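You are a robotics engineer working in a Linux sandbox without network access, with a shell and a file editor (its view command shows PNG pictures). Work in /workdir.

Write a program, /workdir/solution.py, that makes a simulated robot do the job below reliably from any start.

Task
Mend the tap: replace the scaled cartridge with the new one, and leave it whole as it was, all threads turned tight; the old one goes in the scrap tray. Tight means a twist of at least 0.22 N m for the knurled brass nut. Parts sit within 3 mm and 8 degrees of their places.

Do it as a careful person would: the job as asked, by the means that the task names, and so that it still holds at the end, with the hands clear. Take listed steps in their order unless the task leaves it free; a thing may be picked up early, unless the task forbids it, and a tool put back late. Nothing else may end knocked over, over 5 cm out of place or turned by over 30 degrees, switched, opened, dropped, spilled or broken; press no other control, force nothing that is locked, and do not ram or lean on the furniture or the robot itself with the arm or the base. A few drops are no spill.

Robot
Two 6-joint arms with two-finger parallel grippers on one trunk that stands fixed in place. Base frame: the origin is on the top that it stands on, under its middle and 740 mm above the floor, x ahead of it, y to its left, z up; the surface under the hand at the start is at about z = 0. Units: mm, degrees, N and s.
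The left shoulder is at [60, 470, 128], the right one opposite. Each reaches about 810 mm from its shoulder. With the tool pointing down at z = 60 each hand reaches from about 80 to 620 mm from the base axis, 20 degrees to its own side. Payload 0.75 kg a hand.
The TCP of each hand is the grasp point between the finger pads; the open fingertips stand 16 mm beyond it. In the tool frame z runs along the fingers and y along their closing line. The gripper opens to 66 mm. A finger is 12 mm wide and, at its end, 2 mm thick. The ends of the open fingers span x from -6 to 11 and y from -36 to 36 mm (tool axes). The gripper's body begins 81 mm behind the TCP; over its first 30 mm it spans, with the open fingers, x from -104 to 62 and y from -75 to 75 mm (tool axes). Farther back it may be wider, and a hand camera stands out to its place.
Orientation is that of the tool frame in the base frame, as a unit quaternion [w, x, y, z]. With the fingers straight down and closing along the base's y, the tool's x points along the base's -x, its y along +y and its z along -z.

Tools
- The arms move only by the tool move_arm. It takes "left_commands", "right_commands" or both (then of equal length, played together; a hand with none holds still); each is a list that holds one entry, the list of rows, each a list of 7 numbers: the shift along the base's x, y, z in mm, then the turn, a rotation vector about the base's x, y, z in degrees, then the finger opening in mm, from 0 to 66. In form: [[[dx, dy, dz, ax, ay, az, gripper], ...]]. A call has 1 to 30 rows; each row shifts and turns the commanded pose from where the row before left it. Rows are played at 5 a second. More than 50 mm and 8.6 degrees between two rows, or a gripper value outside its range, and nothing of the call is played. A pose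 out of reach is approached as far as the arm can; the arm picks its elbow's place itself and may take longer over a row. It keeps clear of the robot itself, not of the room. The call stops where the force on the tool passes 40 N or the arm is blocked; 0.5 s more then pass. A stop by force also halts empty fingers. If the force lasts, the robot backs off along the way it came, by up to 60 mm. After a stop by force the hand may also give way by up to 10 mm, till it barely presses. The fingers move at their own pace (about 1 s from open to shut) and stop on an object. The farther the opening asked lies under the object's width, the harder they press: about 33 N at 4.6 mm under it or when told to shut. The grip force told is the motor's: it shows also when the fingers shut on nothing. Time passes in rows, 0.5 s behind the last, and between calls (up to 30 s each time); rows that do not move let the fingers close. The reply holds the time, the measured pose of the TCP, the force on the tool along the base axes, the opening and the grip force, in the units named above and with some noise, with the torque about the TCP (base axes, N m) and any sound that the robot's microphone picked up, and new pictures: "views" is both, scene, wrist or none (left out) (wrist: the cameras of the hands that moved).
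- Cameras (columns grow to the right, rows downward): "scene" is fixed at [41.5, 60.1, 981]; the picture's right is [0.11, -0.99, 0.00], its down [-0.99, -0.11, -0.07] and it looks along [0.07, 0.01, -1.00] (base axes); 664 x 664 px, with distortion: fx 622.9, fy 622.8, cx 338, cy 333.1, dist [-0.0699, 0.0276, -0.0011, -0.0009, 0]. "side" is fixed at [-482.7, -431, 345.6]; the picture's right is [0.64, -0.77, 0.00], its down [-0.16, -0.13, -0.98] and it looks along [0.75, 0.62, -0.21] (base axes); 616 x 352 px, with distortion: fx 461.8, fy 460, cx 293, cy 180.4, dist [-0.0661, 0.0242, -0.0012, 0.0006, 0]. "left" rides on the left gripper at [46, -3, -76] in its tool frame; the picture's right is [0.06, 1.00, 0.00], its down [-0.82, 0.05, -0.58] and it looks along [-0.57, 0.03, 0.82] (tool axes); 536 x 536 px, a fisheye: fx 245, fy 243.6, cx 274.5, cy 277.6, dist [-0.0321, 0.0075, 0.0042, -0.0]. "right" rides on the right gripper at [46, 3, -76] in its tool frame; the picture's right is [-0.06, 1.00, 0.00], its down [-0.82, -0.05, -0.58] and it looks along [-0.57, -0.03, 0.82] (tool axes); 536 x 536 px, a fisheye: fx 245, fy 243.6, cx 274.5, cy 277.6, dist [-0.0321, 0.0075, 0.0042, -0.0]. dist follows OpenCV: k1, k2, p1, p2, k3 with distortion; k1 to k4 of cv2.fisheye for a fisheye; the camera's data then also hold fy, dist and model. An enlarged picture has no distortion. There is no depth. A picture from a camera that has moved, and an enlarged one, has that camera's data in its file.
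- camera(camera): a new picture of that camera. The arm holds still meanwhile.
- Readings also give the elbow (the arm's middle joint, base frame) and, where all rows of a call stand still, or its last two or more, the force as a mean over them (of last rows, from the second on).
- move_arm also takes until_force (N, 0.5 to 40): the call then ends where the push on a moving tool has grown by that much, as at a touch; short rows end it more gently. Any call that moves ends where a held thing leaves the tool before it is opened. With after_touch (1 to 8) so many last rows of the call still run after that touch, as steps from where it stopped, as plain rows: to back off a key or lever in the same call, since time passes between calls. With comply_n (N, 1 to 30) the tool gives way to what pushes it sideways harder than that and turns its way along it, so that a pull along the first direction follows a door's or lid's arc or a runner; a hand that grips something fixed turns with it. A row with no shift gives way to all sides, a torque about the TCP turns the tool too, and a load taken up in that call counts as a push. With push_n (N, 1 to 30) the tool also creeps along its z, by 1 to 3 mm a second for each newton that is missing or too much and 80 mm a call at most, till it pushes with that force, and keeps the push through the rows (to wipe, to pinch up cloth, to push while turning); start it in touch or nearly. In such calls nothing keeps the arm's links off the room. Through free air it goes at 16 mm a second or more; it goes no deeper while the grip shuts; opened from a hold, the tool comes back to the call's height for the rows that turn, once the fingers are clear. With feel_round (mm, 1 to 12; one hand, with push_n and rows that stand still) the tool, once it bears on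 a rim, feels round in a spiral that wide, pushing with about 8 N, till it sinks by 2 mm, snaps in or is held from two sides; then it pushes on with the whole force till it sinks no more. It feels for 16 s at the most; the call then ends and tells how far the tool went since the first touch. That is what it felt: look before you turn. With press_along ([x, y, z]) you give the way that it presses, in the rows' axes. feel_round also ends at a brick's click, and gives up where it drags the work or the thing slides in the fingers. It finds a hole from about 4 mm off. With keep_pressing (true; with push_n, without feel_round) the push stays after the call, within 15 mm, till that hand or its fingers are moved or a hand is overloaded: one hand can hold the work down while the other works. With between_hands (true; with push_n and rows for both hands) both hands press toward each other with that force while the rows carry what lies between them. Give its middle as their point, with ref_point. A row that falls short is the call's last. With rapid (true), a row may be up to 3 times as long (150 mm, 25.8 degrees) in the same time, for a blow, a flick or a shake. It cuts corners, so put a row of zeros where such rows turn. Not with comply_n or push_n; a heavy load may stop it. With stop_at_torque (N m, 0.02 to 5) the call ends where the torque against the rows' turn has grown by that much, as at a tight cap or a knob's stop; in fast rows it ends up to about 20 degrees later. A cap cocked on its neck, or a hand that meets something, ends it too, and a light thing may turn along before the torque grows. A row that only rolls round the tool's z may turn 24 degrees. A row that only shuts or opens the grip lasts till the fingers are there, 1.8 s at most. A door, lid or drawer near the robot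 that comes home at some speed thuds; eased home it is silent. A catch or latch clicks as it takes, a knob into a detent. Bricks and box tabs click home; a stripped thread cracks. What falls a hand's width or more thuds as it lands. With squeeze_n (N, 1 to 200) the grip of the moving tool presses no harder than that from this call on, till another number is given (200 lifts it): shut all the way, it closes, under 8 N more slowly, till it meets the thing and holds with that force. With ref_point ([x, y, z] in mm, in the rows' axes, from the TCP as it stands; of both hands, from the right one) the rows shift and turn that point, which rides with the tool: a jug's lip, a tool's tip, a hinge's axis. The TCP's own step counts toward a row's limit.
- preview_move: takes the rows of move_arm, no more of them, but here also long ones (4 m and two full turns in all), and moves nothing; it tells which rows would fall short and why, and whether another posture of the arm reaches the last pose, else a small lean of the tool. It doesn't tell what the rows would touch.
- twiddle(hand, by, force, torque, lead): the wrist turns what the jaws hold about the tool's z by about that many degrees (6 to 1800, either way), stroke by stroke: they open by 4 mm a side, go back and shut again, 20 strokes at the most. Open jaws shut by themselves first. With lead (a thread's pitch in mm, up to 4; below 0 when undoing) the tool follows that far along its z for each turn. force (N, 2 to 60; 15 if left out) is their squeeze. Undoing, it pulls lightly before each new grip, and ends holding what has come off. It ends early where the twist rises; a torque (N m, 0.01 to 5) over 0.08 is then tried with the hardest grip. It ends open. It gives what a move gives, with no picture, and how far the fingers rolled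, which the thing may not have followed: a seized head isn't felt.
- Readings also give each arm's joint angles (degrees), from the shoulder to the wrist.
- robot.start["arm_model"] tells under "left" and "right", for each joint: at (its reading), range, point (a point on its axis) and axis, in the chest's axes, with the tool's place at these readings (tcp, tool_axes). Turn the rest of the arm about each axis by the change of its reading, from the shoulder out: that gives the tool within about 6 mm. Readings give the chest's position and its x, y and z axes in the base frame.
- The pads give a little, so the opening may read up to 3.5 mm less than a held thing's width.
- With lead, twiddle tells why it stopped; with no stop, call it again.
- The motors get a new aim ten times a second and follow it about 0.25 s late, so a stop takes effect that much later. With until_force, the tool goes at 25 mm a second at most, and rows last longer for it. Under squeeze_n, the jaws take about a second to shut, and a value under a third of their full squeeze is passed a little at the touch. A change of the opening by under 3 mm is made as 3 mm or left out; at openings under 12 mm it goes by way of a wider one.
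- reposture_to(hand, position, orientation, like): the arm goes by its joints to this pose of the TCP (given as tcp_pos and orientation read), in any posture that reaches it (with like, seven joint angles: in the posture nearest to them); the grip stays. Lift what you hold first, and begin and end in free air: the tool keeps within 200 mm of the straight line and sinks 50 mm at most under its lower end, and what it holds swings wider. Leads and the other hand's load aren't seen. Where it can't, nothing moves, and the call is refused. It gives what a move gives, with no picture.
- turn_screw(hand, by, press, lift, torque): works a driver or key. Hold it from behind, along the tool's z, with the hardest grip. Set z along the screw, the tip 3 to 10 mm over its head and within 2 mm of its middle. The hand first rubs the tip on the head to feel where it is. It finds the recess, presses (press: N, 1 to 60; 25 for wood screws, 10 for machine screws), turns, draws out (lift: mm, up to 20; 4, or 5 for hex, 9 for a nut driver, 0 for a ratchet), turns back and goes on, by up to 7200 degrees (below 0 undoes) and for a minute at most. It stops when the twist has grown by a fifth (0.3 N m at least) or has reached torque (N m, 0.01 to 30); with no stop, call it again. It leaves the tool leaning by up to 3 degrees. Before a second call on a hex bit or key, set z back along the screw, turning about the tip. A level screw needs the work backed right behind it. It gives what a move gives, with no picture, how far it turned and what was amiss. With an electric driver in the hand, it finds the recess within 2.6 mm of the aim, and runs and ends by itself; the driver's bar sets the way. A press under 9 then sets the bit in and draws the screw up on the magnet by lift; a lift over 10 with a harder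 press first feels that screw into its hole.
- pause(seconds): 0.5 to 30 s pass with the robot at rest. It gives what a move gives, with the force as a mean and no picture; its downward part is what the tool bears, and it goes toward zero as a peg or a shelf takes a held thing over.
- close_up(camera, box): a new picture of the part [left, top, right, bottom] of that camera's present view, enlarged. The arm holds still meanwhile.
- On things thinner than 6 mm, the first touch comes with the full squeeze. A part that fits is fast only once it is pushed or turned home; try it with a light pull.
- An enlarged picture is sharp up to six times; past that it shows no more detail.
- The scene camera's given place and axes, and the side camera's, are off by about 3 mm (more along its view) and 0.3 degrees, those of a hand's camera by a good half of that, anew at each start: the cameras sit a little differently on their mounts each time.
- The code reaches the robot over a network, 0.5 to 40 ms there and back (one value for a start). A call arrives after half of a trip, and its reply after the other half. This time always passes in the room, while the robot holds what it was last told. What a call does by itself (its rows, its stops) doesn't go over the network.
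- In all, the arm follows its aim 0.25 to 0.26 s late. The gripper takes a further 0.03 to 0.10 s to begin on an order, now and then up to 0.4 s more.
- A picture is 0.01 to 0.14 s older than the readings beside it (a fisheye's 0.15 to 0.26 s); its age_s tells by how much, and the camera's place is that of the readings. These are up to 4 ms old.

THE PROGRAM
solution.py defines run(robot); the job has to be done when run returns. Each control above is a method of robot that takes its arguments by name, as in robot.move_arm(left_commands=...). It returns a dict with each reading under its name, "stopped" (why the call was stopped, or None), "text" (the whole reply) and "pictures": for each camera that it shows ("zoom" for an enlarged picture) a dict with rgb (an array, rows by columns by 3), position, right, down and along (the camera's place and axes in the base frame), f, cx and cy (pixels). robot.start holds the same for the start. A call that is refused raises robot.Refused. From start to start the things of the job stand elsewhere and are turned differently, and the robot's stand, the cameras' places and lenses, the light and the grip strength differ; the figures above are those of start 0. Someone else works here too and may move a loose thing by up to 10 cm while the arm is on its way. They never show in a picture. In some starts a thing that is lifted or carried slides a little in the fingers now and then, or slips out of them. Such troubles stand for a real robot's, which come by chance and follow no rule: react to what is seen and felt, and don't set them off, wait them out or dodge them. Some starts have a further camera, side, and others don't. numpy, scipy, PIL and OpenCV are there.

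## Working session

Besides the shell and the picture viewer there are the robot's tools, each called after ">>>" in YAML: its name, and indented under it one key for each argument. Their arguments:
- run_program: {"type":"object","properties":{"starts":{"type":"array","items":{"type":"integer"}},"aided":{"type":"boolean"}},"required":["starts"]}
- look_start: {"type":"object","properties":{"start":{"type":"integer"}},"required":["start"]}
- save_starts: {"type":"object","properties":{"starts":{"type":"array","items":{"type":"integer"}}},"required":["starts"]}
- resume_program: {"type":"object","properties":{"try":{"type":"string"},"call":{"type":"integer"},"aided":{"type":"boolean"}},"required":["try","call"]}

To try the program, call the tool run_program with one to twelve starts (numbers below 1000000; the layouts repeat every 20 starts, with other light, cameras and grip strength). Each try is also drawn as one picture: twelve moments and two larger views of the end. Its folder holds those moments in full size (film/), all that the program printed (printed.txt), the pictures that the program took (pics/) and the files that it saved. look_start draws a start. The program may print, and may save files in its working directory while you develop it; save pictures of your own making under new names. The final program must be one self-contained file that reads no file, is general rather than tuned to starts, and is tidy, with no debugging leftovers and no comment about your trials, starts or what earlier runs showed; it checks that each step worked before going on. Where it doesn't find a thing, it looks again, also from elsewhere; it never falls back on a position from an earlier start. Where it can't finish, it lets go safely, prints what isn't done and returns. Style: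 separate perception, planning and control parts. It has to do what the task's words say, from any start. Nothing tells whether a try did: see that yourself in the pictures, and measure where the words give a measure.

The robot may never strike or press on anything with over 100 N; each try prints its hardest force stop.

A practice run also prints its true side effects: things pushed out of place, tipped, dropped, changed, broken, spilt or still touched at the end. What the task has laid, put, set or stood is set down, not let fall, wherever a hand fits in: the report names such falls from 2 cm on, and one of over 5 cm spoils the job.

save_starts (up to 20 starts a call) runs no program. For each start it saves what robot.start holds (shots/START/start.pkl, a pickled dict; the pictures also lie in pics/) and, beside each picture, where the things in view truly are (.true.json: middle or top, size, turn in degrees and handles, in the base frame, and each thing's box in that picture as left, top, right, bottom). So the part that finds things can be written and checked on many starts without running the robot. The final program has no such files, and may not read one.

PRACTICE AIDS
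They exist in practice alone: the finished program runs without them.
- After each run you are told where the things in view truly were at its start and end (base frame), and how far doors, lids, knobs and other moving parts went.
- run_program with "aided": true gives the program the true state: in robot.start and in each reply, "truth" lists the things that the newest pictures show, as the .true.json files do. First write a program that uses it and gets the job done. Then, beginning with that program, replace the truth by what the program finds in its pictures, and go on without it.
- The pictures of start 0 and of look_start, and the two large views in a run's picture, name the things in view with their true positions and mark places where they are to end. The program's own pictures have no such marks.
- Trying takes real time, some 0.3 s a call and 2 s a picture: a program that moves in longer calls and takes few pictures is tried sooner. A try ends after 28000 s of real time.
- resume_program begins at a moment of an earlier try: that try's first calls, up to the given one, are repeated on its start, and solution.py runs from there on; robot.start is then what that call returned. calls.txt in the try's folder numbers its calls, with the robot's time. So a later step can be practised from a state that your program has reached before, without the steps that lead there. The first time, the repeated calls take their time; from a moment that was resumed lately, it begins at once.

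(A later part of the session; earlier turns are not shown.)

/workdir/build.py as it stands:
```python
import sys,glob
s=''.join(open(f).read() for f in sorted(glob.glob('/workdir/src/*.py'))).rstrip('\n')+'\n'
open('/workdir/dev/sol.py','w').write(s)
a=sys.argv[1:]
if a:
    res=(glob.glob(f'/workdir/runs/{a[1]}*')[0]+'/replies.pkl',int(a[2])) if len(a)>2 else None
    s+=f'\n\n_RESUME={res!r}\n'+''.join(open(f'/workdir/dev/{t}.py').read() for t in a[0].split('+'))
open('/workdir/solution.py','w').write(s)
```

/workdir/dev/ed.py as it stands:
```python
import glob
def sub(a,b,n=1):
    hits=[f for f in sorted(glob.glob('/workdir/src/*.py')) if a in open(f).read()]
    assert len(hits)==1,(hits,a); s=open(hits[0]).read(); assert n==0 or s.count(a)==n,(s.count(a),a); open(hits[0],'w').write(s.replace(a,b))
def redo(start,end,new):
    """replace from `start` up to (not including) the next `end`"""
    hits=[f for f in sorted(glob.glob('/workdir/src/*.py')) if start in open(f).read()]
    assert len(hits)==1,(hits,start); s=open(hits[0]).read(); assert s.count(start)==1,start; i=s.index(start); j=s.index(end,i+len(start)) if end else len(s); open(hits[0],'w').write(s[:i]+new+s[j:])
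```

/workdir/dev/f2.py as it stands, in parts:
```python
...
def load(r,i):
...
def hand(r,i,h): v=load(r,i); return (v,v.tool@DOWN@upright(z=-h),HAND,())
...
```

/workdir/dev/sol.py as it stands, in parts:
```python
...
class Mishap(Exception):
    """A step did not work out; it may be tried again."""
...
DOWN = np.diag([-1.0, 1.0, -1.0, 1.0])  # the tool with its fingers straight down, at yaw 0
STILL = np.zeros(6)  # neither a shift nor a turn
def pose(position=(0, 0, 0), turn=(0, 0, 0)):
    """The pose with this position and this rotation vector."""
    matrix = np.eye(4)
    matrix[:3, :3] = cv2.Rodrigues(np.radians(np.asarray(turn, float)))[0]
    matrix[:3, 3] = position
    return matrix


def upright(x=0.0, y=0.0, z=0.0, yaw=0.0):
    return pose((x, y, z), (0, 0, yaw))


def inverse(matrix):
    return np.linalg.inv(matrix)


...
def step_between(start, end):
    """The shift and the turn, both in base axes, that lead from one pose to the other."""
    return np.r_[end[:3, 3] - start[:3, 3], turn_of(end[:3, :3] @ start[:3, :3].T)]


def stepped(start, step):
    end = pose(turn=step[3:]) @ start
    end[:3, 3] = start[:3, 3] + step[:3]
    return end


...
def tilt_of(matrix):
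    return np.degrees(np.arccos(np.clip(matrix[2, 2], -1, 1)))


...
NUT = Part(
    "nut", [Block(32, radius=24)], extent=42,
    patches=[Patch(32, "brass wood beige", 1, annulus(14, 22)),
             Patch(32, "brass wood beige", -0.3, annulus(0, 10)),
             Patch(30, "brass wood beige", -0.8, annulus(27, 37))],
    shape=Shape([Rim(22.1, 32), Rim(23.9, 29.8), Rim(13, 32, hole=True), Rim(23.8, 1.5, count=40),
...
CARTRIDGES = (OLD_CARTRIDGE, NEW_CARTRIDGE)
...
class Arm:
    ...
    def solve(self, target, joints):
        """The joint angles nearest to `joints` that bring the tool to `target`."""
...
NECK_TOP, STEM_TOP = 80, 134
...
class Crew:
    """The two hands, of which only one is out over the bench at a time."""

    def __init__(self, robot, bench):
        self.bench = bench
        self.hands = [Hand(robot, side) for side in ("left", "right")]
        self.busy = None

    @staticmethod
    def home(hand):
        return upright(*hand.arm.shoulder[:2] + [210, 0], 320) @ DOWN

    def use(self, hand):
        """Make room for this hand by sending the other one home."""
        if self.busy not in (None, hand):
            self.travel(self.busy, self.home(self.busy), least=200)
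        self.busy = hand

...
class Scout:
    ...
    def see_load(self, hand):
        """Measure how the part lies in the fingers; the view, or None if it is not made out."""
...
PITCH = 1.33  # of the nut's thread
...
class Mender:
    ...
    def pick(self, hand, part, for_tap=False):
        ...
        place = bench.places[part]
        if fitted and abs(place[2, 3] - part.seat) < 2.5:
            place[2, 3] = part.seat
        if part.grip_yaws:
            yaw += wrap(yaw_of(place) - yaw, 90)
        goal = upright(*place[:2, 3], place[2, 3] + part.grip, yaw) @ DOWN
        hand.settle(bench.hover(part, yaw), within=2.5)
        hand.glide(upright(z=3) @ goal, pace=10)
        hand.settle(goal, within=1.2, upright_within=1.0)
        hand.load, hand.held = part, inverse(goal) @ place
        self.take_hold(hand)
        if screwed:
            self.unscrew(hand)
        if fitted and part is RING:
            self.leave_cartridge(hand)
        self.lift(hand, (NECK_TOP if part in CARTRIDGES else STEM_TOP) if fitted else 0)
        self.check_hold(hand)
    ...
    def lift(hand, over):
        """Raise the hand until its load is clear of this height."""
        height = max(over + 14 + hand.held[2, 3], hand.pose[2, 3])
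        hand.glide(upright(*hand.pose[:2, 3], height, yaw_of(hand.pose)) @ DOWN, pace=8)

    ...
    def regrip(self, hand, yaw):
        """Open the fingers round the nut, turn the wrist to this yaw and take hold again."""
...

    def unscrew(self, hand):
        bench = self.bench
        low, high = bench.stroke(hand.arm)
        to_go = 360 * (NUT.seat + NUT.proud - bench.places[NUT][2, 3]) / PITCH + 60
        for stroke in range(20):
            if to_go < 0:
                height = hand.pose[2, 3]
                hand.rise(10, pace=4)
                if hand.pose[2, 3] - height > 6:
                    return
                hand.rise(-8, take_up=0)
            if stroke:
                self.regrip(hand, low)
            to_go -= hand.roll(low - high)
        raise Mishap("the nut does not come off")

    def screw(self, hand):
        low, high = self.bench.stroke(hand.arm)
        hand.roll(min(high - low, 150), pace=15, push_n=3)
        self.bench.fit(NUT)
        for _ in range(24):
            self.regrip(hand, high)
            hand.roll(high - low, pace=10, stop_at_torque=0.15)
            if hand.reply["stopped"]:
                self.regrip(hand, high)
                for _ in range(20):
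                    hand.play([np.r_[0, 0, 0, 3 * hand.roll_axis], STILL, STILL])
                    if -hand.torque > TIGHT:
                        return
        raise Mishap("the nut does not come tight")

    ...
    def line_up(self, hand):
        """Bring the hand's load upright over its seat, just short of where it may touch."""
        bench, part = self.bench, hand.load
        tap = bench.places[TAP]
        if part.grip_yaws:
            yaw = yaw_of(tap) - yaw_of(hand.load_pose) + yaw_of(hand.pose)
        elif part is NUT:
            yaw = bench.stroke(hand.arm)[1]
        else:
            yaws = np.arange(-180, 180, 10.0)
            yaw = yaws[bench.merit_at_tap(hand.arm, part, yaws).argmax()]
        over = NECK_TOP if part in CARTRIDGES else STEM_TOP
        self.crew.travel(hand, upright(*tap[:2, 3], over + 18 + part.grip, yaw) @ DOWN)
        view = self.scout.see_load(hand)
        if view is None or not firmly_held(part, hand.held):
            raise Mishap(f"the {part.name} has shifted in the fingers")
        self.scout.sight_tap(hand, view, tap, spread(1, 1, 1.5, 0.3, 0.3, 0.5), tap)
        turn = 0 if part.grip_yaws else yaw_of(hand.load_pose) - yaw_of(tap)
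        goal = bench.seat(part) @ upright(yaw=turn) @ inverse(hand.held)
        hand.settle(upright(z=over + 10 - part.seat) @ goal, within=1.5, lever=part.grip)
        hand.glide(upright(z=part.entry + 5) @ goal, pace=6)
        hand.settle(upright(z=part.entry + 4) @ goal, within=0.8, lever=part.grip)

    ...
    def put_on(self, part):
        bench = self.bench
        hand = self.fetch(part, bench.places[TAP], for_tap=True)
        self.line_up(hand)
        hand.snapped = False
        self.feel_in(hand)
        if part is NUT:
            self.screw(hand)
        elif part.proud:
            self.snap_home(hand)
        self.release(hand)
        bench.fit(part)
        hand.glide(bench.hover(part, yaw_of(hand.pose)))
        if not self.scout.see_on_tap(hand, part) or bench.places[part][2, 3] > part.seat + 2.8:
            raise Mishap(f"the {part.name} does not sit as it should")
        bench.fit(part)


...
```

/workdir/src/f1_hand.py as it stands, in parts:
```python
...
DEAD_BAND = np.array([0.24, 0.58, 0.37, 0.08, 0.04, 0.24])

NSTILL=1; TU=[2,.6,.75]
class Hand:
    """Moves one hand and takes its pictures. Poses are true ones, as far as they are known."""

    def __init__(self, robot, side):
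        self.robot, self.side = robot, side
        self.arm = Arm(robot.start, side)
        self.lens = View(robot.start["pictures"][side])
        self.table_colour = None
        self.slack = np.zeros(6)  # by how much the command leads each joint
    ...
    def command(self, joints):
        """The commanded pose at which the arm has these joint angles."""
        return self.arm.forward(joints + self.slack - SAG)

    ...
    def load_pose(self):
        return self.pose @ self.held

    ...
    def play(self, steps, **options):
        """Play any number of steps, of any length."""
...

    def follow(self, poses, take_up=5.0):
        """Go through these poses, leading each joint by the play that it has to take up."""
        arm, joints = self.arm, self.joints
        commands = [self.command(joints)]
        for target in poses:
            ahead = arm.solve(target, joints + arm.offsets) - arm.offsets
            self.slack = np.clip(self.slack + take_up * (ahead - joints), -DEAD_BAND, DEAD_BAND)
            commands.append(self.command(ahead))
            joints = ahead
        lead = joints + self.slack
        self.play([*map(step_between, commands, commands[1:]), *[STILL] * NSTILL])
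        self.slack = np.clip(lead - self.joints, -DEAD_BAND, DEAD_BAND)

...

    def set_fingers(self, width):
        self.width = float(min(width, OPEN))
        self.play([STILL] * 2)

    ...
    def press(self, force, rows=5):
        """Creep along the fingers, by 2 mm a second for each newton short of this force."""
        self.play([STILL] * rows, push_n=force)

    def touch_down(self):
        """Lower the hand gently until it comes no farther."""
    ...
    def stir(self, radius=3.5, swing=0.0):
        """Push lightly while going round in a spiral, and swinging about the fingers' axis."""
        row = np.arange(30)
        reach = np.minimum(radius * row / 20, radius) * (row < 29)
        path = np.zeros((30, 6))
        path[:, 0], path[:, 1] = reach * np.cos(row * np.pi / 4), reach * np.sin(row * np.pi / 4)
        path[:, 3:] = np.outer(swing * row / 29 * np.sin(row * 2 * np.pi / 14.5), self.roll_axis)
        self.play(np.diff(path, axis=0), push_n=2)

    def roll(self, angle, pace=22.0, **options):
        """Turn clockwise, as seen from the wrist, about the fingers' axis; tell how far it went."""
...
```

```bash
cd /workdir/dev; python - <<'E'
from ed import *
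sub('''NSTILL=1; TU=[2,.6,.75]
''','')
redo('''    def follow(self''','''    def set_fingers(''','''    def follow(self, poses):
        """Go through these poses, leading each joint by the play that it has to take up."""
        arm, joints = self.arm, self.joints
        commands = [self.command(joints)]
        for target in poses:
            ahead = arm.solve(target, joints + arm.offsets) - arm.offsets
            self.slack = np.clip(self.slack + 4 * (ahead - joints), -DEAD_BAND, DEAD_BAND)
            commands.append(self.command(ahead))
            joints = ahead
        lead = joints + self.slack
        self.play([*map(step_between, commands, commands[1:]), STILL, STILL])
        self.slack = np.clip(lead - self.joints, -DEAD_BAND, DEAD_BAND)

    def glide(self, target, pace=15.0):
        """Go straight to a pose near by, at most `pace` mm to a row."""
        start = self.pose
        step = step_between(start, target)
        rows = int(max(np.linalg.norm(step[:3]) / pace, np.linalg.norm(step[3:]) / 7)) + 1
        self.follow([stepped(start, step * (row + 1) / rows) for row in range(rows)])

    def rise(self, height, pace=15.0):
        self.glide(upright(z=height) @ self.pose, pace)

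    def settle(self, target, within=1.0, lever=0.0, within_height=2.0, sink=np.inf):
        """Correct the pose until the point `lever` beyond the TCP is this near to its aim.

        With `sink` the hand comes down by so much at a time. That leaves the joints bearing
        downward, so that the hand does not swerve when it goes on by feel.
        """
        tip = upright(z=lever)
        for attempt in range(12):
            miss = step_between(self.pose @ tip, target @ tip)
            ease = 1 + 0.05 * attempt
            turned = np.linalg.norm(miss[3:]) > 0.7 * ease
            if (not turned and np.linalg.norm(miss[:2]) < within * ease
                    and abs(miss[2]) < within_height * ease):
                return
            miss[3:] *= turned
            miss[2] = max(miss[2], -sink)
            self.glide(stepped(self.pose @ tip, 0.92 * miss) @ inverse(tip))

''')
sub('''upright_within=1.0''','''within_height=1.0''')
redo('''    def unscrew(self''','''    def screw(''','''    def unscrew(self, hand):
        bench = self.bench
        low, high = bench.stroke(hand.arm)
        to_go = 360 * (NUT.seat + NUT.proud - bench.places[NUT][2, 3]) / PITCH + 90
        for stroke in range(20):
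            if stroke:
                self.regrip(hand, low)
            height = hand.pose[2, 3]
            to_go -= hand.roll(-np.clip(to_go + 10, 70, high - low))
            if to_go < 0:
                hand.rise(10, pace=4)
                if hand.pose[2, 3] - height > 6:
                    return
                hand.play([np.array([0, 0, -10, 0, 0, 0])])
        raise Mishap("the nut does not come off")

''')
redo('''        hand.settle(upright(z=over + 10 - part.seat)''','''    @staticmethod
    def snap_home''','''        hand.settle(upright(z=over + 14 - part.seat) @ goal, within=1.5, lever=part.grip)
        if over > part.seat + part.entry:
            hand.glide(upright(z=part.entry + 13) @ goal, pace=6)
        hand.settle(upright(z=part.entry + 3) @ goal, within=0.8, lever=part.grip, sink=3.5)

    def feel_in(self, hand):
        """Lower the load onto the tap, working it in where it catches; tell whether it is in."""
        part = hand.load
        depth = part.seat + part.proud + 3
        for count in range(5):
            if count:
                hand.stir(swing=8 if part.grip_yaws and count > 1 else 0)
            hand.touch_down()
            if count and hand.load_pose[2, 3] > depth:
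                self.scout.see_load(hand)
            if hand.load_pose[2, 3] < depth:
                return True
            if tilt_of(hand.load_pose) > 5:
                break
        return False

    def insert(self, hand):
        for _ in range(3):
            self.line_up(hand)
            hand.snapped = False
            if self.feel_in(hand):
                return
            self.lift(hand, NECK_TOP if hand.load in CARTRIDGES else STEM_TOP)
        raise Mishap(f"the {hand.load.name} does not go in")

''')
sub('''        self.line_up(hand)
        hand.snapped = False
        self.feel_in(hand)
        if part is NUT''','''        self.insert(hand)
        if part is NUT''')
E
cat > ex6.py <<'E'
np.set_printoptions(precision=2,suppress=True,linewidth=170)
def run(robot):
    h=Hand(robot,'left')
    for opt in({},dict(press_along=[0,0,-1])):
        g=pose((200,250,200),(15,0,0))@upright(yaw=-60)@DOWN; h.glide(upright(z=20)@g); h.settle(g,sink=3.5)
        for i in range(3):
            p=h.pose; h.play([STILL]*8,push_n=3,**opt); print(opt,step_between(p,h.pose))
    print(h.reply['text'])
E
cd ..; python build.py ex6
```

```text
(no output)
```

>>> run_program:
  starts: [1]
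  aided: true

```text
start 1: the program ran to its end; ended at 34 s after 21 calls; force stops 0; side effects: none; picture: runs/033_start1/film.png
truly, at the start (base frame, mm): cartridge middle [251.0, -23.0, 43.0], turned 18.0 degrees; chrome dome cover middle [121.0, 0.0, 87.0], turned -180.0 degrees; chrome tap lever middle [121.0, 32.0, 135.0], turned -180.0 degrees; scrap tray top [68.0, -247.0, 4.0], turned -55.0 degrees; tap leaflet middle [428.0, 90.0, 133.0], turned -96.0 degrees; scrap tray middle [68.0, -247.0, 15.0], turned -55.0 degrees
truly, at the end (base frame, mm): cartridge middle [251.0, -23.0, 43.0], turned 18.0 degrees; chrome dome cover middle [121.0, 0.0, 87.0], turned -180.0 degrees; chrome tap lever middle [121.0, 32.0, 135.0], turned -180.0 degrees; scrap tray top [68.0, -247.0, 4.0], turned -55.0 degrees; tap leaflet middle [428.0, 90.0, 133.0], turned -96.0 degrees; scrap tray middle [68.0, -247.0, 15.0], turned -55.0 degrees
{} [ 0.6   2.4  -9.6   0.05  0.08  0.17]
{} [-0.1   2.3  -9.7  -0.04  0.18 -0.13]
{} [ 0.1  2.2 -9.7  0.   0.  -0. ]
{'press_along': [0, 0, -1]} [ 0.1   0.2  -9.4   0.01  0.02 -0.16]
{'press_along': [0, 0, -1]} [ -0.2   0.2 -10.2  -0.    0.   -0. ]
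{'press_along': [0, 0, -1]} [ -0.1   0.1 -10.   -0.   -0.    0. ]
time: 33.6
left_tcp_pos: [200.2, 249.6, 170.6]
left_orientation: [-0.067, 0.498, 0.857, 0.113]
left_wrist_force: [1.1, -1.1, 1.9]
left_mean force: [0.57, -0.22, 2.09]
left_wrist_torque: [0.06, 0.02, -0.05]
left_opening: 66.0
left_finger_force: 0.0
left_joint angles: [62.7, -8.4, 0.0, 111.9, -6.7, 90.1, 3.1]
left_elbow: [67.0, 456.0, 433.9]
right_tcp_pos: [300.3, -186.2, 266.7]
right_orientation: [-0.005, -0.003, 1.0, -0.009]
right_wrist_force: [0.6, 0.2, 0.4]
right_mean force: [0.15, -0.32, -0.21]
right_wrist_torque: [0.02, -0.01, 0.05]
right_opening: 66.0
right_finger_force: 0.1
right_joint angles: [49.8, 3.8, 0.0, 78.0, -0.1, 99.5, 49.5]
right_elbow: [111.1, -408.8, 423.0]
left joints allow a turn about the tool's z of: [170.0, -170.0]
chest position: [0.2, -0.1, 128.0]
chest axes: [[1.0, 0.0, 0.0], [0.0, 1.0, 0.0], [0.0, 0.0, 1.0]]
```

```bash
cd /workdir/dev; python - <<'E'
from ed import *
sub('''        self.play([STILL] * rows, push_n=force)''','''        self.play([STILL] * rows, **pushing(force))''')
sub('''        """Creep along the fingers, by 2 mm''','''        """Creep down, by 2 mm''')
sub('''self.play(np.diff(path, axis=0), push_n=2)''','''self.play(np.diff(path, axis=0), **pushing(2))''')
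sub('''pace=15, push_n=3)''','''pace=15, **pushing(3))''')
sub('''class Hand:''','''def pushing(force):
    """The options of a move during which the hand pushes straight down."""
    return {"push_n": force, "press_along": [0, 0, -1]}


class Hand:''')
E
cat > sum.py <<'E'
import sys,glob,re,pickle,numpy as np
for pat in sys.argv[1:]:
  for d in sorted(glob.glob(f'/workdir/runs/{pat}*')):
    try: L=open(d+'/log.txt').read().splitlines()
    except FileNotFoundError: continue
    step='';out=[];st={}
    for l in L:
        if not l.startswith(' '): step=l.replace('take off the','-').replace('fit the','+').replace('put the scaled cartridge into the scrap tray','scrap').replace(' ','')[:6]; continue
        if not l.startswith('   '): out.append(f'[{step}] {l.strip()}')
        if ' stir ' in l: st[step]=st.get(step,0)+1
        if '!!' in l and 'torque grew' not in l and '/ snap' not in l: out.append(f'[{step}] {l.strip()[:130]}')
    G=pickle.load(open(d+'/log.pkl','rb')); mins={}
    for i,e in enumerate(G):
        if e['kind']=='match':
            same=i+1<len(G) and G[i+1]['kind']=='match' and G[i+1]['name']==e['name'] and G[i+1]['by']=='best_match' and e['support']<=.8
            if not same and e['support']<.62: out.append(f"low #{e['n']} {e['name']} {e['by']} {e['support']:.2f}")
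            if e['by']=='see_load' and e['support']>.6:
                dd=np.linalg.inv(e['guess'])@e['pose']; t=np.degrees(np.arccos(min(dd[2,2],1)))
                if t>3.5 or np.linalg.norm(dd[:3,3])>7: out.append(f"slide #{e['n']} {e['name']} {np.round(dd[:3,3],1)} {t:.0f}deg")
    print(d.split('/')[-1],'stirs',st,'|',L[-1][:60]); 
    for o in out[:14]: print('     ',o)
E
cd ..; python build.py dbg
```

```text
(no output)
```

>>> run_program:
  starts: [6,7,8,9,10,11,12,13]
  aided: true

```text
start 6: the program ran to its end; ended at 598 s after 365 calls; force stops 0; side effects: none; picture: runs/034_start6/film.png
truly, at the start (base frame, mm): cartridge middle [158.0, -1.0, 43.0], turned -128.0 degrees; chrome dome cover middle [121.0, 100.0, 87.0], turned -180.0 degrees; chrome tap lever middle [121.0, 132.0, 135.0], turned 180.0 degrees; scrap tray top [123.0, -162.0, 4.0], turned -89.0 degrees; tap leaflet middle [460.0, 332.0, 133.0], turned -69.0 degrees
truly, at the end (base frame, mm): cartridge middle [121.0, 99.0, 91.0], turned 180.0 degrees; chrome dome cover middle [121.0, 100.0, 87.0], turned -178.0 degrees; chrome tap lever middle [121.0, 132.0, 135.0], turned -180.0 degrees; scaled cartridge middle [121.0, -167.0, 47.0], turned 170.0 degrees; scrap tray top [123.0, -162.0, 4.0], turned -89.0 degrees; tap leaflet middle [460.0, 332.0, 133.0], turned -69.0 degrees
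The tap is mended.

start 7: the program ran to its end; ended at 586 s after 348 calls; force stops 0; side effects: none; picture: runs/034_start7/film.png
truly, at the start (base frame, mm): cartridge middle [194.0, -145.0, 43.0], turned 36.0 degrees; chrome dome cover middle [221.0, 0.0, 87.0], turned -180.0 degrees; chrome tap lever middle [221.0, 32.0, 135.0], turned 180.0 degrees; scrap tray top [224.0, -308.0, 4.0], turned -108.0 degrees; tap leaflet middle [441.0, 103.0, 133.0], turned -108.0 degrees; scrap tray middle [224.0, -308.0, 15.0], turned -108.0 degrees
truly, at the end (base frame, mm): cartridge middle [221.0, -1.0, 91.0], turned 179.0 degrees; chrome dome cover middle [221.0, 0.0, 87.0], turned 178.0 degrees; chrome tap lever middle [220.0, 32.0, 135.0], turned -178.0 degrees; scaled cartridge middle [221.0, -309.0, 47.0], turned 131.0 degrees; scrap tray top [224.0, -308.0, 4.0], turned -108.0 degrees; scrap tray middle [224.0, -308.0, 15.0], turned -108.0 degrees
The tap is mended.

start 8: the program ran to its end; ended at 667 s after 422 calls; force stops 1, the hardest at 46 N; side effects: none; picture: runs/034_start8/film.png
truly, at the start (base frame, mm): cartridge middle [149.0, 88.0, 43.0], turned -117.0 degrees; chrome dome cover middle [271.0, 100.0, 87.0], turned -180.0 degrees; chrome tap lever middle [271.0, 132.0, 135.0], turned -180.0 degrees; scrap tray top [267.0, -133.0, 4.0], turned -81.0 degrees; tap leaflet middle [495.0, 309.0, 133.0], turned -90.0 degrees; scrap tray middle [267.0, -133.0, 15.0], turned -81.0 degrees
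truly, at the end (base frame, mm): cartridge middle [271.0, 99.0, 91.0], turned -180.0 degrees; chrome dome cover middle [271.0, 100.0, 87.0], turned 179.0 degrees; chrome tap lever middle [270.0, 132.0, 135.0], turned -179.0 degrees; scaled cartridge middle [269.0, -131.0, 47.0], turned 150.0 degrees; scrap tray top [267.0, -133.0, 4.0], turned -81.0 degrees; tap leaflet middle [495.0, 309.0, 133.0], turned -90.0 degrees
  the left arm stopped: stopped in row 8 (left hand): the held thing left the tool; the commanded pose is now the measured one
The tap is mended.

start 9: the program ran to its end; ended at 666 s after 410 calls; force stops 0; side effects: none; picture: runs/034_start9/film.png
truly, at the start (base frame, mm): cartridge middle [207.0, 20.0, 43.0], turned 7.0 degrees; chrome dome cover middle [271.0, 100.0, 87.0], turned -180.0 degrees; chrome tap lever middle [271.0, 132.0, 135.0], turned 180.0 degrees; scrap tray top [349.0, -110.0, 4.0], turned 83.0 degrees; scrap tray middle [349.0, -110.0, 15.0], turned 83.0 degrees; tap leaflet middle [609.0, 193.0, 133.0], turned -96.0 degrees
truly, at the end (base frame, mm): cartridge middle [271.0, 99.0, 91.0], turned -180.0 degrees; knurled brass nut middle [271.0, 100.0, 88.0], turned 74.0 degrees; chrome dome cover middle [271.0, 100.0, 87.0], turned -179.0 degrees; chrome tap lever middle [222.0, 130.0, 19.0], turned -165.0 degrees; scaled cartridge middle [348.0, -112.0, 47.0], turned 142.0 degrees; scrap tray top [349.0, -110.0, 4.0], turned 83.0 degrees
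  the left arm stopped: stopped in row 6 (left hand): the held thing left the tool; the commanded pose is now the measured one
  the lever is not where it was
  the lever is not where it was
  the lever is not where it was
  the lever is not where it was
  the lever is not where it was
  the lever is not where it was
  the lever is not where it was
  the lever is not where it was
Stopped: it went wrong again and again. Not done: fit the lever; move the hands clear.

start 10: the program ran to its end; ended at 687 s after 401 calls; force stops 0; side effects: none; picture: runs/034_start10/film.png
truly, at the start (base frame, mm): cartridge middle [302.0, 137.0, 43.0], turned 23.0 degrees; chrome dome cover middle [171.0, 100.0, 87.0], turned -180.0 degrees; chrome tap lever middle [171.0, 132.0, 135.0], turned 180.0 degrees; scrap tray top [116.0, -171.0, 4.0], turned 125.0 degrees; tap leaflet middle [464.0, 115.0, 133.0], turned -90.0 degrees
truly, at the end (base frame, mm): cartridge middle [171.0, 99.0, 91.0], turned 180.0 degrees; chrome dome cover middle [171.0, 100.0, 87.0], turned -170.0 degrees; chrome tap lever middle [170.0, 132.0, 135.0], turned -178.0 degrees; scaled cartridge middle [115.0, -175.0, 47.0], turned 170.0 degrees; scrap tray top [116.0, -171.0, 4.0], turned 125.0 degrees
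The tap is mended.

start 11: the program ran to its end; ended at 329 s after 206 calls; force stops 0; side effects: none; picture: runs/034_start11/film.png
truly, at the start (base frame, mm): cartridge middle [5.0, -92.0, 43.0], turned 13.0 degrees; chrome dome cover middle [171.0, 50.0, 87.0], turned -180.0 degrees; chrome tap lever middle [171.0, 82.0, 135.0], turned -180.0 degrees; scrap tray top [276.0, -134.0, 4.0], turned -55.0 degrees; tap leaflet middle [446.0, 267.0, 133.0], turned -82.0 degrees; scrap tray middle [276.0, -134.0, 15.0], turned -55.0 degrees
truly, at the end (base frame, mm): cartridge middle [5.0, -92.0, 43.0], turned 13.0 degrees; red clamp ring middle [164.0, 237.0, 4.0], turned -170.0 degrees; knurled brass nut middle [265.0, 320.0, 16.0], turned -50.0 degrees; chrome dome cover middle [61.0, 184.0, 29.0], turned 171.0 degrees; chrome tap lever middle [271.0, 189.0, 18.0], turned -160.0 degrees; scaled cartridge middle [275.0, -139.0, 47.0], turned 149.0 degrees; scrap tray top [276.0, -134.0, 4.0], turned -55.0 degrees; tap leaflet middle [446.0, 267.0, 133.0], turned -82.0 degrees
  there is no way to that place
  there is no way to that place
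  there is no way to that place
  there is no way to that place
  there is no way to that place
  there is no way to that place
  there is no way to that place
  there is no way to that place
Stopped: it went wrong again and again. Not done: fit the new cartridge; fit the ring; fit the nut; fit the dome cover; fit the lever; move the hands clear.

start 12: the program ran to its end; ended at 578 s after 354 calls; force stops 0; side effects: none; picture: runs/034_start12/film.png
truly, at the start (base frame, mm): cartridge middle [285.0, 149.0, 43.0], turned -146.0 degrees; chrome dome cover middle [171.0, 100.0, 87.0], turned -180.0 degrees; chrome tap lever middle [171.0, 132.0, 135.0], turned 180.0 degrees; scrap tray top [112.0, -143.0, 4.0], turned -68.0 degrees; tap leaflet middle [468.0, 133.0, 133.0], turned -95.0 degrees
truly, at the end (base frame, mm): cartridge middle [171.0, 99.0, 91.0], turned 180.0 degrees; chrome dome cover middle [171.0, 100.0, 87.0], turned -169.0 degrees; chrome tap lever middle [171.0, 132.0, 135.0], turned -180.0 degrees; scaled cartridge middle [112.0, -147.0, 47.0], turned 170.0 degrees; scrap tray top [112.0, -143.0, 4.0], turned -68.0 degrees
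The tap is mended.

start 13: the program ran to its end; ended at 231 s after 147 calls; force stops 0; side effects: none; picture: runs/034_start13/film.png
truly, at the start (base frame, mm): cartridge middle [174.0, 118.0, 43.0], turned 171.0 degrees; chrome dome cover middle [271.0, 100.0, 87.0], turned -180.0 degrees; chrome tap lever middle [271.0, 132.0, 135.0], turned -180.0 degrees; scrap tray top [288.0, -104.0, 4.0], turned 24.0 degrees; scrap tray middle [288.0, -104.0, 15.0], turned 24.0 degrees; tap leaflet middle [507.0, 155.0, 133.0], turned -90.0 degrees
truly, at the end (base frame, mm): cartridge middle [174.0, 118.0, 43.0], turned 171.0 degrees; red clamp ring middle [324.0, 424.0, 4.0], turned -129.0 degrees; knurled brass nut middle [60.0, 168.0, 16.0], turned -101.0 degrees; chrome dome cover middle [318.0, 307.0, 29.0], turned -149.0 degrees; chrome tap lever middle [162.0, 260.0, 18.0], turned 171.0 degrees; scaled cartridge middle [259.0, 89.0, 112.0], turned 175.0 degrees; scrap tray top [288.0, -104.0, 4.0], turned 24.0 degrees
  the left arm stopped: stopped in row 4 (left hand): the held thing left the tool; the commanded pose is now the measured one
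Stopped: the scaled cartridge or the place for it is out of reach. Not done: put the scaled cartridge into the scrap tray; fit the new cartridge; fit the ring; fit the nut; fit the dome cover; fit the lever; move the hands clear.
```

```bash
cd /workdir; python dev/sum.py 034; for s in 8 9 13; do echo "=== $s"; grep -B9 -A14 "left the tool" runs/034_start$s/log.txt | cut -c1-190 | head -26; done
```

```text
034_start10 stirs {'+ring': 1, '+domec': 1, '+lever': 5} | The tap is mended.
      [-lever] c25 t36.7 !! None / pop {}
      [-domec] c45 t64.5 !! None / pop {}
      slide #33 ring [ 0.6 -0.1 -0.3] 4deg
      low #38 scaled cartridge see_on_tap 0.61
      low #54 scaled cartridge best_match 0.61
      low #64 new cartridge best_match 0.56
      slide #74 ring [ 1.1 -1.3  0.7] 5deg
      low #101 ring best_match 0.15
      low #108 nut see_on_tap 0.60
      low #117 tap sight_tap 0.54
      low #123 tap sight_tap 0.59
034_start11 stirs {} |     c204 set_fingers[52.0] x1 [ 280.3 -134.7  208.5] y60 o51
      [-lever] c26 t40.2 !! None / pop {}
      [-domec] c42 t64.9 !! None / pop {}
      [+newca] there is no way to that place
      [+newca] there is no way to that place
      [+newca] there is no way to that place
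      [+newca] there is no way to that place
      [+newca] there is no way to that place
      [+newca] there is no way to that place
      [+newca] there is no way to that place
      [+newca] there is no way to that place
      slide #33 ring [ 0.4 -0.2  0.4] 4deg
      low #45 scaled cartridge best_match 0.55
      low #54 scaled cartridge best_match 0.60
034_start12 stirs {} | The tap is mended.
      [-lever] c22 t34.0 !! None / pop {}
      [-domec] c43 t65.4 !! None / pop {}
      low #54 scaled cartridge best_match 0.57
      low #60 scaled cartridge best_match 0.57
      low #68 new cartridge best_match 0.57
      low #72 new cartridge best_match 0.58
      low #85 nut see_on_tap 0.60
034_start13 stirs {} | Stopped: the scaled cartridge or the place for it is out of 
      [-lever] c25 t37.6 !! None / pop {}
      [-domec] c43 t65.8 !! None / pop {}
      [scrap] c139 t219.3 !! stopped in row 4 (left hand): the held thing left the tool; the commanded pose is now the measured one / None {}
      [scrap] the left arm stopped: stopped in row 4 (left hand): the held thing left the tool; the commanded pose is now the measured one
034_start6 stirs {'+lever': 1} | The tap is mended.
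      [-lever] c27 t40.8 !! None / pop {}
      [-domec] c45 t66.5 !! None / pop {}
      slide #33 ring [ 0.4 -0.1 -1.1] 4deg
      low #45 scaled cartridge best_match 0.61
      low #60 scaled cartridge best_match 0.55
      low #101 ring best_match 0.20
      low #108 nut see_on_tap 0.57
      low #117 tap sight_tap 0.49
034_start7 stirs {'+newca': 1} | The tap is mended.
      [-lever] c20 t33.7 !! None / pop {}
      [-domec] c42 t66.9 !! None / pop {}
      slide #33 ring [-0.8  0.9 -1.8] 4deg
      low #51 scaled cartridge best_match 0.55
      low #59 new cartridge best_match 0.58
      slide #65 ring [-0.1 -0.8 -0.2] 4deg
      low #92 ring best_match 0.16
      low #99 nut see_on_tap 0.57
034_start8 stirs {} | The tap is mended.
      [-lever] c24 t35.2 !! None / pop {}
      [-domec] c42 t63.1 !! None / pop {}
      [-nut] c105 t159.9 !! stopped in row 8 (left hand): the held thing left the tool; the commanded pose is now the measured one / None {}
      [-nut] the left arm stopped: stopped in row 8 (left hand): the held thing left the tool; the commanded pose is now the measured one
      [-nut] c117 t176.9 !! stopped in row 7 (left hand): the force on the tool passed its limit at 46 N (the readings are from after the stop)
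      slide #35 ring [-0.4 -0.1  0.1] 4deg
      low #40 scaled cartridge see_on_tap 0.58
      low #56 scaled cartridge best_match 0.56
      slide #76 ring [ 0.4 -1.1  0.6] 5deg
      low #103 ring best_match 0.24
      low #110 nut see_on_tap 0.56
034_start9 stirs {'+newca': 4} |     c408 set_fingers[81.0] x1 [211.2 164.6 190.2] y-73 o66.0
      [-lever] c24 t35.7 !! None / pop {}
      [-lever] c27 t39.6 !! stopped in row 6 (left hand): the held thing left the tool; the commanded pose is now the measured one / thud {}
      [-lever] the left arm stopped: stopped in row 6 (left hand): the held thing left the tool; the commanded pose is now the measured one
      [-domec] c41 t59.2 !! None / pop {}
      [+lever] the lever is not where it was
      [+lever] the lever is not where it was
      [+lever] the lever is not where it was
      [+lever] the lever is not where it was
      [+lever] the lever is not where it was
      [+lever] the lever is not where it was
      [+lever] the lever is not where it was
      [+lever] the lever is not where it was
      low #28 scaled cartridge see_on_tap 0.59
      slide #31 ring [ 1.4 -1.2  0. ] 5deg
=== 8
    c88 roll[179.3] x1 [276.5 101.9 101.5] y-148 o66.0 M0.05 under [276.3 102.1  74.5]
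    c93 settle x5 [279.7 102.1  99.1] y-149 o66.0 M-0.06 miss [ 0.1 -1.1  1.9  0.1  0.2  0.1]
    c94 set_fingers[0.0] x1 [280.1 101.8 100.3] y-149 o45.4 M0.08 under [280.2 101.7  73.3]
    c95 roll[-180.0] x1 [276.6 100.1 100.7] y29 o45.4 M-0.14 under [276.6 100.   73.7]
    c96 set_fingers[66.0] x1 [277.1  99.4 101. ] y30 o66.0 M-0.03 under [277.2  99.2  74. ]
    c97 roll[179.1] x1 [277.5  99.3 101.6] y-148 o66.0 M0.06 under [277.6  99.   74.6]
    c101 settle x4 [280.1 101.6 101.1] y-149 o66.0 M-0.04 miss [-0.3 -0.6 -0.1 -0.2 -0.2 -0.3]
    c102 set_fingers[0.0] x1 [279.9 101.5 101.2] y-149 o45.5 M-0.09 under [279.8 101.7  74.2]
    c103 roll[-108.0] x1 [276.9 101.5 101.2] y-41 o45.5 M-0.05 under [276.8 101.9  74.2]
    c105 t159.9 !! stopped in row 8 (left hand): the held thing left the tool; the commanded pose is now the measured one / None {}
  the left arm stopped: stopped in row 8 (left hand): the held thing left the tool; the commanded pose is now the measured one
    c107 set_fingers[20.0] x1 [278.5 102.1 164.4] y-41 o20.0 M0.00 under [278.5 102.2 137.4]
   #24 t164 match nut s0.73 [279.5 101.2  75.8] y0.5 t0.1 d[-0.3  0.2  3.8  0.1  0.  -0. ] true [271.0, 100.0] z76.0 y-61.0 t0
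   #25 t169 match nut s0.68 [279.5 100.6  75.3] y0.5 t0.1 d[ 0.  -0.6 -0.5 -0.  -0.1 -0. ] true [271.0, 100.0] z76.0 y-61.0 t0
    c112 settle x0 [280.1 100.9 168.8] y-149 o66.0 M0.06 miss [-0.5 -0.3 -0.8 -0.1  0.1 -0.1]
    c115 settle x2 [278.3 100.3 101.3] y-150 o66.0 M0.04 miss [ 1.2  0.3  1.  -0.3 -0.4  0.4]
    c116 set_fingers[0.0] x1 [277.9 100.4  99.9] y-150 o45.2 M0.11 under [277.6 100.6  72.9]
    c117 t176.9 !! stopped in row 7 (left hand): the force on the tool passed its limit at 46 N (the readings are from after the stop); the commanded pose is now the measured one / None {}
    c117 roll[-180.0] x1 [263.9 116.7  96.6] y-47 o36.7 M-0.01 under [262.6 118.9  69.7]
    c118 set_fingers[66.0] x1 [264.7 115.5  96.3] y-47 o65.7 M-0.01 under [263.5 117.5  69.4]
    c119 roll[101.7] x1 [284.8 121.5  96.2] y-146 o66.0 M0.50 under [284.6 123.4  69.3]
    c122 settle x3 [279.3  99.8 102.3] y-149 o65.7 M-0.05 miss [ 0.5  1.2 -1.3  0.1 -0.   0.1]
    c123 set_fingers[0.0] x1 [279.1 101.1 101.6] y-149 o45.2 M0.05 under [279.1 101.2  74.6]
    c124 roll[-180.0] x1 [277.7 100.5 102.3] y30 o45.2 M-0.07 under [277.7 100.6  75.3]
    c125 set_fingers[66.0] x1 [278.7 101.  102.2] y31 o66.0 M-0.04 under [278.7 101.1  75.2]
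=== 9
   cal [ 1.1  0.1 -0.3  0.1 -1.3 -0.3] [-0.8  0.3 -1.1] [ 0.3 -0.1 -0.2] [269.6  95.3   0. ] y-0.9 t0.0 res [ 0.2 -0.6 -0.1] 1.3
take off the lever
   #11 t27 match lever s0.66 [269.2  95.8 117.3] y-1.4 t0.1 d[-0.4  0.6  0.3  0.1 -0.1 -0.5] true [271.0, 132.0] z117.0 y180.0 t0
    c19 settle x2 [269.3  95.1 189.7] y-91 o61.0 M-0.06 miss [-0.1  0.8 -1.7 -0.4 -0.3 -0.3]
    c23 settle x3 [268.8  95.5 134.3] y-91 o61.0 M-0.05 miss [ 0.4  0.3  0.7 -0.3 -0.1  0. ]
    c24 t35.7 !! None / pop {}
    c24 set_fingers[0.0] x1 [269.2  96.1 135.9] y-91 o36.5 M-0.08 under [269.2  96.2 117.9]
   #12 t38 search scrap tray (radial,130) s0.87 [ 352.3 -117.3    0. ] y84.0 t0.0 true [349.0, -110.0] z0.0 y83.0 t0
   #13 t38 search new cartridge (radial,130) s0.79 [209.4   8.4   0. ] y-0.0 t0.0 true [207.0, 20.0] z0.0 y7.0 t0
    c27 t39.6 !! stopped in row 6 (left hand): the held thing left the tool; the commanded pose is now the measured one / thud {}
  the left arm stopped: stopped in row 6 (left hand): the held thing left the tool; the commanded pose is now the measured one
    c29 set_fingers[20.0] x1 [190.7 107.6 134.6] y-101 o19.9 M0.04 under [190.7 107.5 116.6]
   #14 t44 search lever (fisheye,150) s0.63 [211.3 163.2   0. ] y-164.0 t0.0 true [222.0, 130.0] z-13.0 y-165.0 t160
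take off the dome cover
   #15 t47 match dome cover s0.78 [269.5  95.4  57.5] y-0.9 t0.1 d[-0.1  0.2 -0.5  0.1 -0.   0. ] true [271.0, 100.0] z58.0 y-180.0 t0
    c37 settle x3 [269.2  95.6 167.3] y-60 o65.5 M0.08 miss [ 0.3 -0.2  0.7 -0.1  0.1 -0.5]
    c39 settle x1 [270.   96.3  99.6] y-61 o65.5 M0.07 miss [-0.5 -0.9  0.4  0.   0.  -0.1]
    c40 set_fingers[0.0] x1 [269.1  95.7  99.5] y-61 o51.1 M0.06 under [268.9  95.7  57.5]
    c41 t59.2 !! None / pop {}
   #16 t59 search scrap tray (radial,130) s0.99 [ 352.3 -117.3    0. ] y84.0 t0.0 true [349.0, -110.0] z0.0 y83.0 t0
   #17 t59 search new cartridge (radial,130) s0.79 [209.4   8.4   0. ] y-0.0 t0.0 true [207.0, 20.0] z0.0 y7.0 t0
   #18 t63 match dome cover s0.72 [401.1 182.5  24.3] y20.0 t0.2 d[ 1.2 -0.4  0.5 -0.  -0.3  0. ] true [401.0, 189.0] z23.0 y-159.0 t0
    c47 touch_down x2 [400.7 179.8  41.9] y-39 o51.1 M0.03 under [401.9 179.7   0.4]
    c49 set_fingers[71.1] x1 [400.5 179.3  41.8] y-39 o66.0 M0.01 under [401.7 179.    0.3]
   #19 t73 search dome cover (None,25) s0.74 [400.5 182.5   0. ] y-0.0 t0.0 true [401.0, 187.0] z0.0 y-159.0 t0
=== 13
put the scaled cartridge into the scrap tray
   #36 t200 search scrap tray (radial,130) s0.98 [ 290.  -106.3    0. ] y24.0 t0.0
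   #37 t200 search new cartridge (radial,130) s0.81 [177.2 114.8   0. ] y-0.0 t0.0 true [174.0, 118.0] z0.0 y171.0 t0
   #38 t207 match scaled cartridge s0.72 [271.9  95.6  48.2] y1.4 t0.1 d[0.4 0.2 0.1 0.1 0.  0.2] true [271.0, 99.0] z48.0 y-178.0 t0
    c130 settle x0 [272.6  95.3 169.1] y-89 o31.7 M0.05 miss [-0.6  0.3 -1.1  0.1 -0.3  0.2]
    c135 settle x4 [271.4  95.3 128. ] y-89 o31.7 M0.00 miss [ 0.5  0.3  1.  -0.4 -0.2  0.2]
    c136 set_fingers[0.0] x1 [271.5  95.4 128.8] y-89 o8.0 M0.05 under [271.1  96.   47.8]
   #39 t217 search scrap tray (radial,130) s0.69 [ 286.3 -110.     0. ] y24.0 t0.0 true [288.0, -104.0] z0.0 y24.0 t0
   #40 t217 search new cartridge (radial,130) s0.81 [177.2 114.8   0. ] y-0.0 t0.0 true [174.0, 118.0] z0.0 y171.0 t0
    c139 t219.3 !! stopped in row 4 (left hand): the held thing left the tool; the commanded pose is now the measured one / None {}
  the left arm stopped: stopped in row 4 (left hand): the held thing left the tool; the commanded pose is now the measured one
    c141 set_fingers[20.0] x1 [223.3  54.5 177.6] y-98 o19.9 M-0.03 under [223.5  54.4  96.6]
   #41 t223 search scaled cartridge (fisheye,150) s0.26 [161.1  27.3   0. ] y-0.0 t0.0 true [259.0, 89.0] z62.0 y175.0 t26
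   #42 t230 search scaled cartridge (radial,300) s0.48 [492.9 -65.1   0. ] y-0.0 t0.0 true [259.0, 89.0] z62.0 y175.0 t26
   #43 t230 search scrap tray (radial,130) s0.98 [ 290.  -106.3    0. ] y24.0 t0.0
   #44 t230 search new cartridge (radial,130) s0.81 [177.2 114.8   0. ] y-0.0 t0.0 true [174.0, 118.0] z0.0 y171.0 t0
Stopped: the scaled cartridge or the place for it is out of reach. Not done: put the scaled cartridge into the scrap tray; fit the new cartridge; fit the ring; fit the nut; fit the dome cove
```

```bash
cd /workdir; python - <<'E'
import cv2,glob,numpy as np
ims=[]
for s in (9,13,11):
    fs=sorted(glob.glob(f'runs/034_start{s}/dbg/*.jpg'))
    pick={9:[14,-1],13:[41,42],11:[-1,3]}[s]
    for p in pick: ims.append(cv2.resize(cv2.imread(fs[p]),(500,500)))
cv2.imwrite('view/a.png',np.vstack([np.hstack(ims[0::2]),np.hstack(ims[1::2])]))
E
sed -n '/^fit the new/,$p' runs/034_start11/log.txt | head -8 | cut -c1-200
```

```text
fit the new cartridge
  there is no way to that place
    c183 set_fingers[52.0] x1 [ 279.1 -133.3  130.4] y60 o51.8 M-0.01
  there is no way to that place
    c186 set_fingers[52.0] x1 [ 278.9 -134.3  193.2] y60 o51.8 M-0.07
  there is no way to that place
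    c189 set_fingers[52.0] x1 [ 278.7 -135.2  195.5] y60 o51.8 M0.04
  there is no way to that place
```

View /workdir/view/a.png

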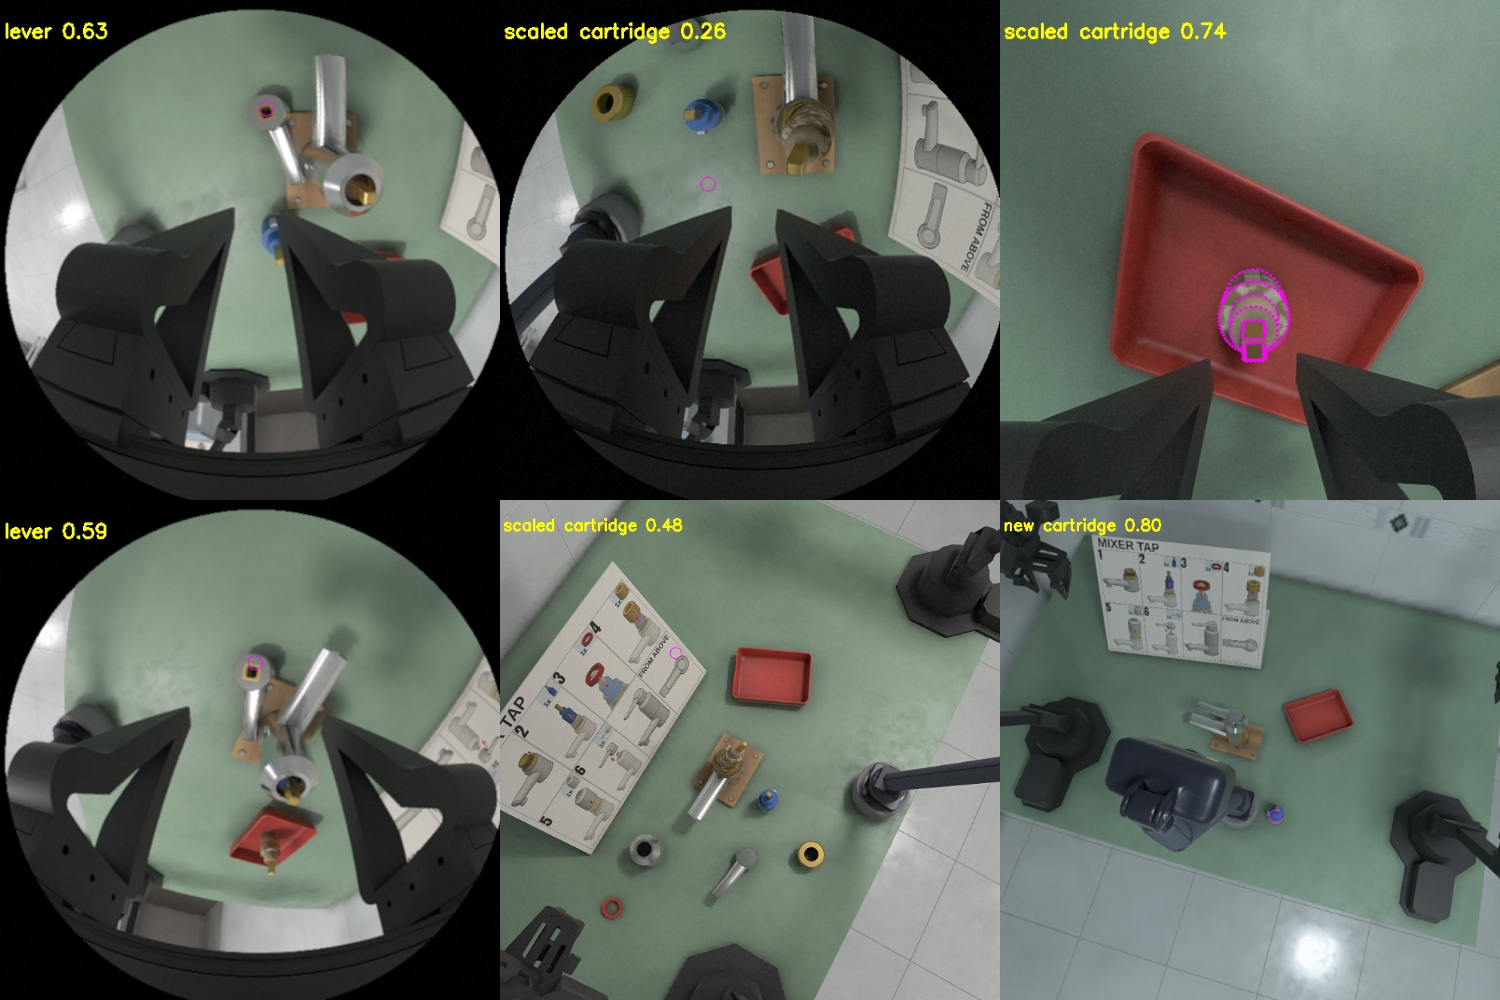

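```bash
cd /workdir; python - <<'E'
import cv2,glob,numpy as np,pickle
ims=[]
for s in range(20):
    st=pickle.load(open(f'shots/{s}/start.pkl','rb'))
    if 'side' in st['pictures']: ims.append((s,st['pictures']['side']))
print([s for s,_ in ims])
sel=[cv2.resize(p['rgb'][...,::-1],(616,352)) for s,p in ims[:4]]
cv2.imwrite('view/a.png',np.vstack([np.hstack(sel[:2]),np.hstack(sel[2:4])]))
st=pickle.load(open('shots/11/start.pkl','rb')); print(st['arm_model']['right']['range'])
E
```

```text
[0, 1, 2, 3, 4, 5, 6, 7, 8, 9, 10, 11, 12, 13, 14, 15, 16, 17, 18, 19]
[[-175.0, 175.0], [-104.0, 70.0], [0.0, 0.0], [2.0, 178.0], [-175.0, 175.0], [-105.0, 126.0], [-175.0, 175.0]]
```

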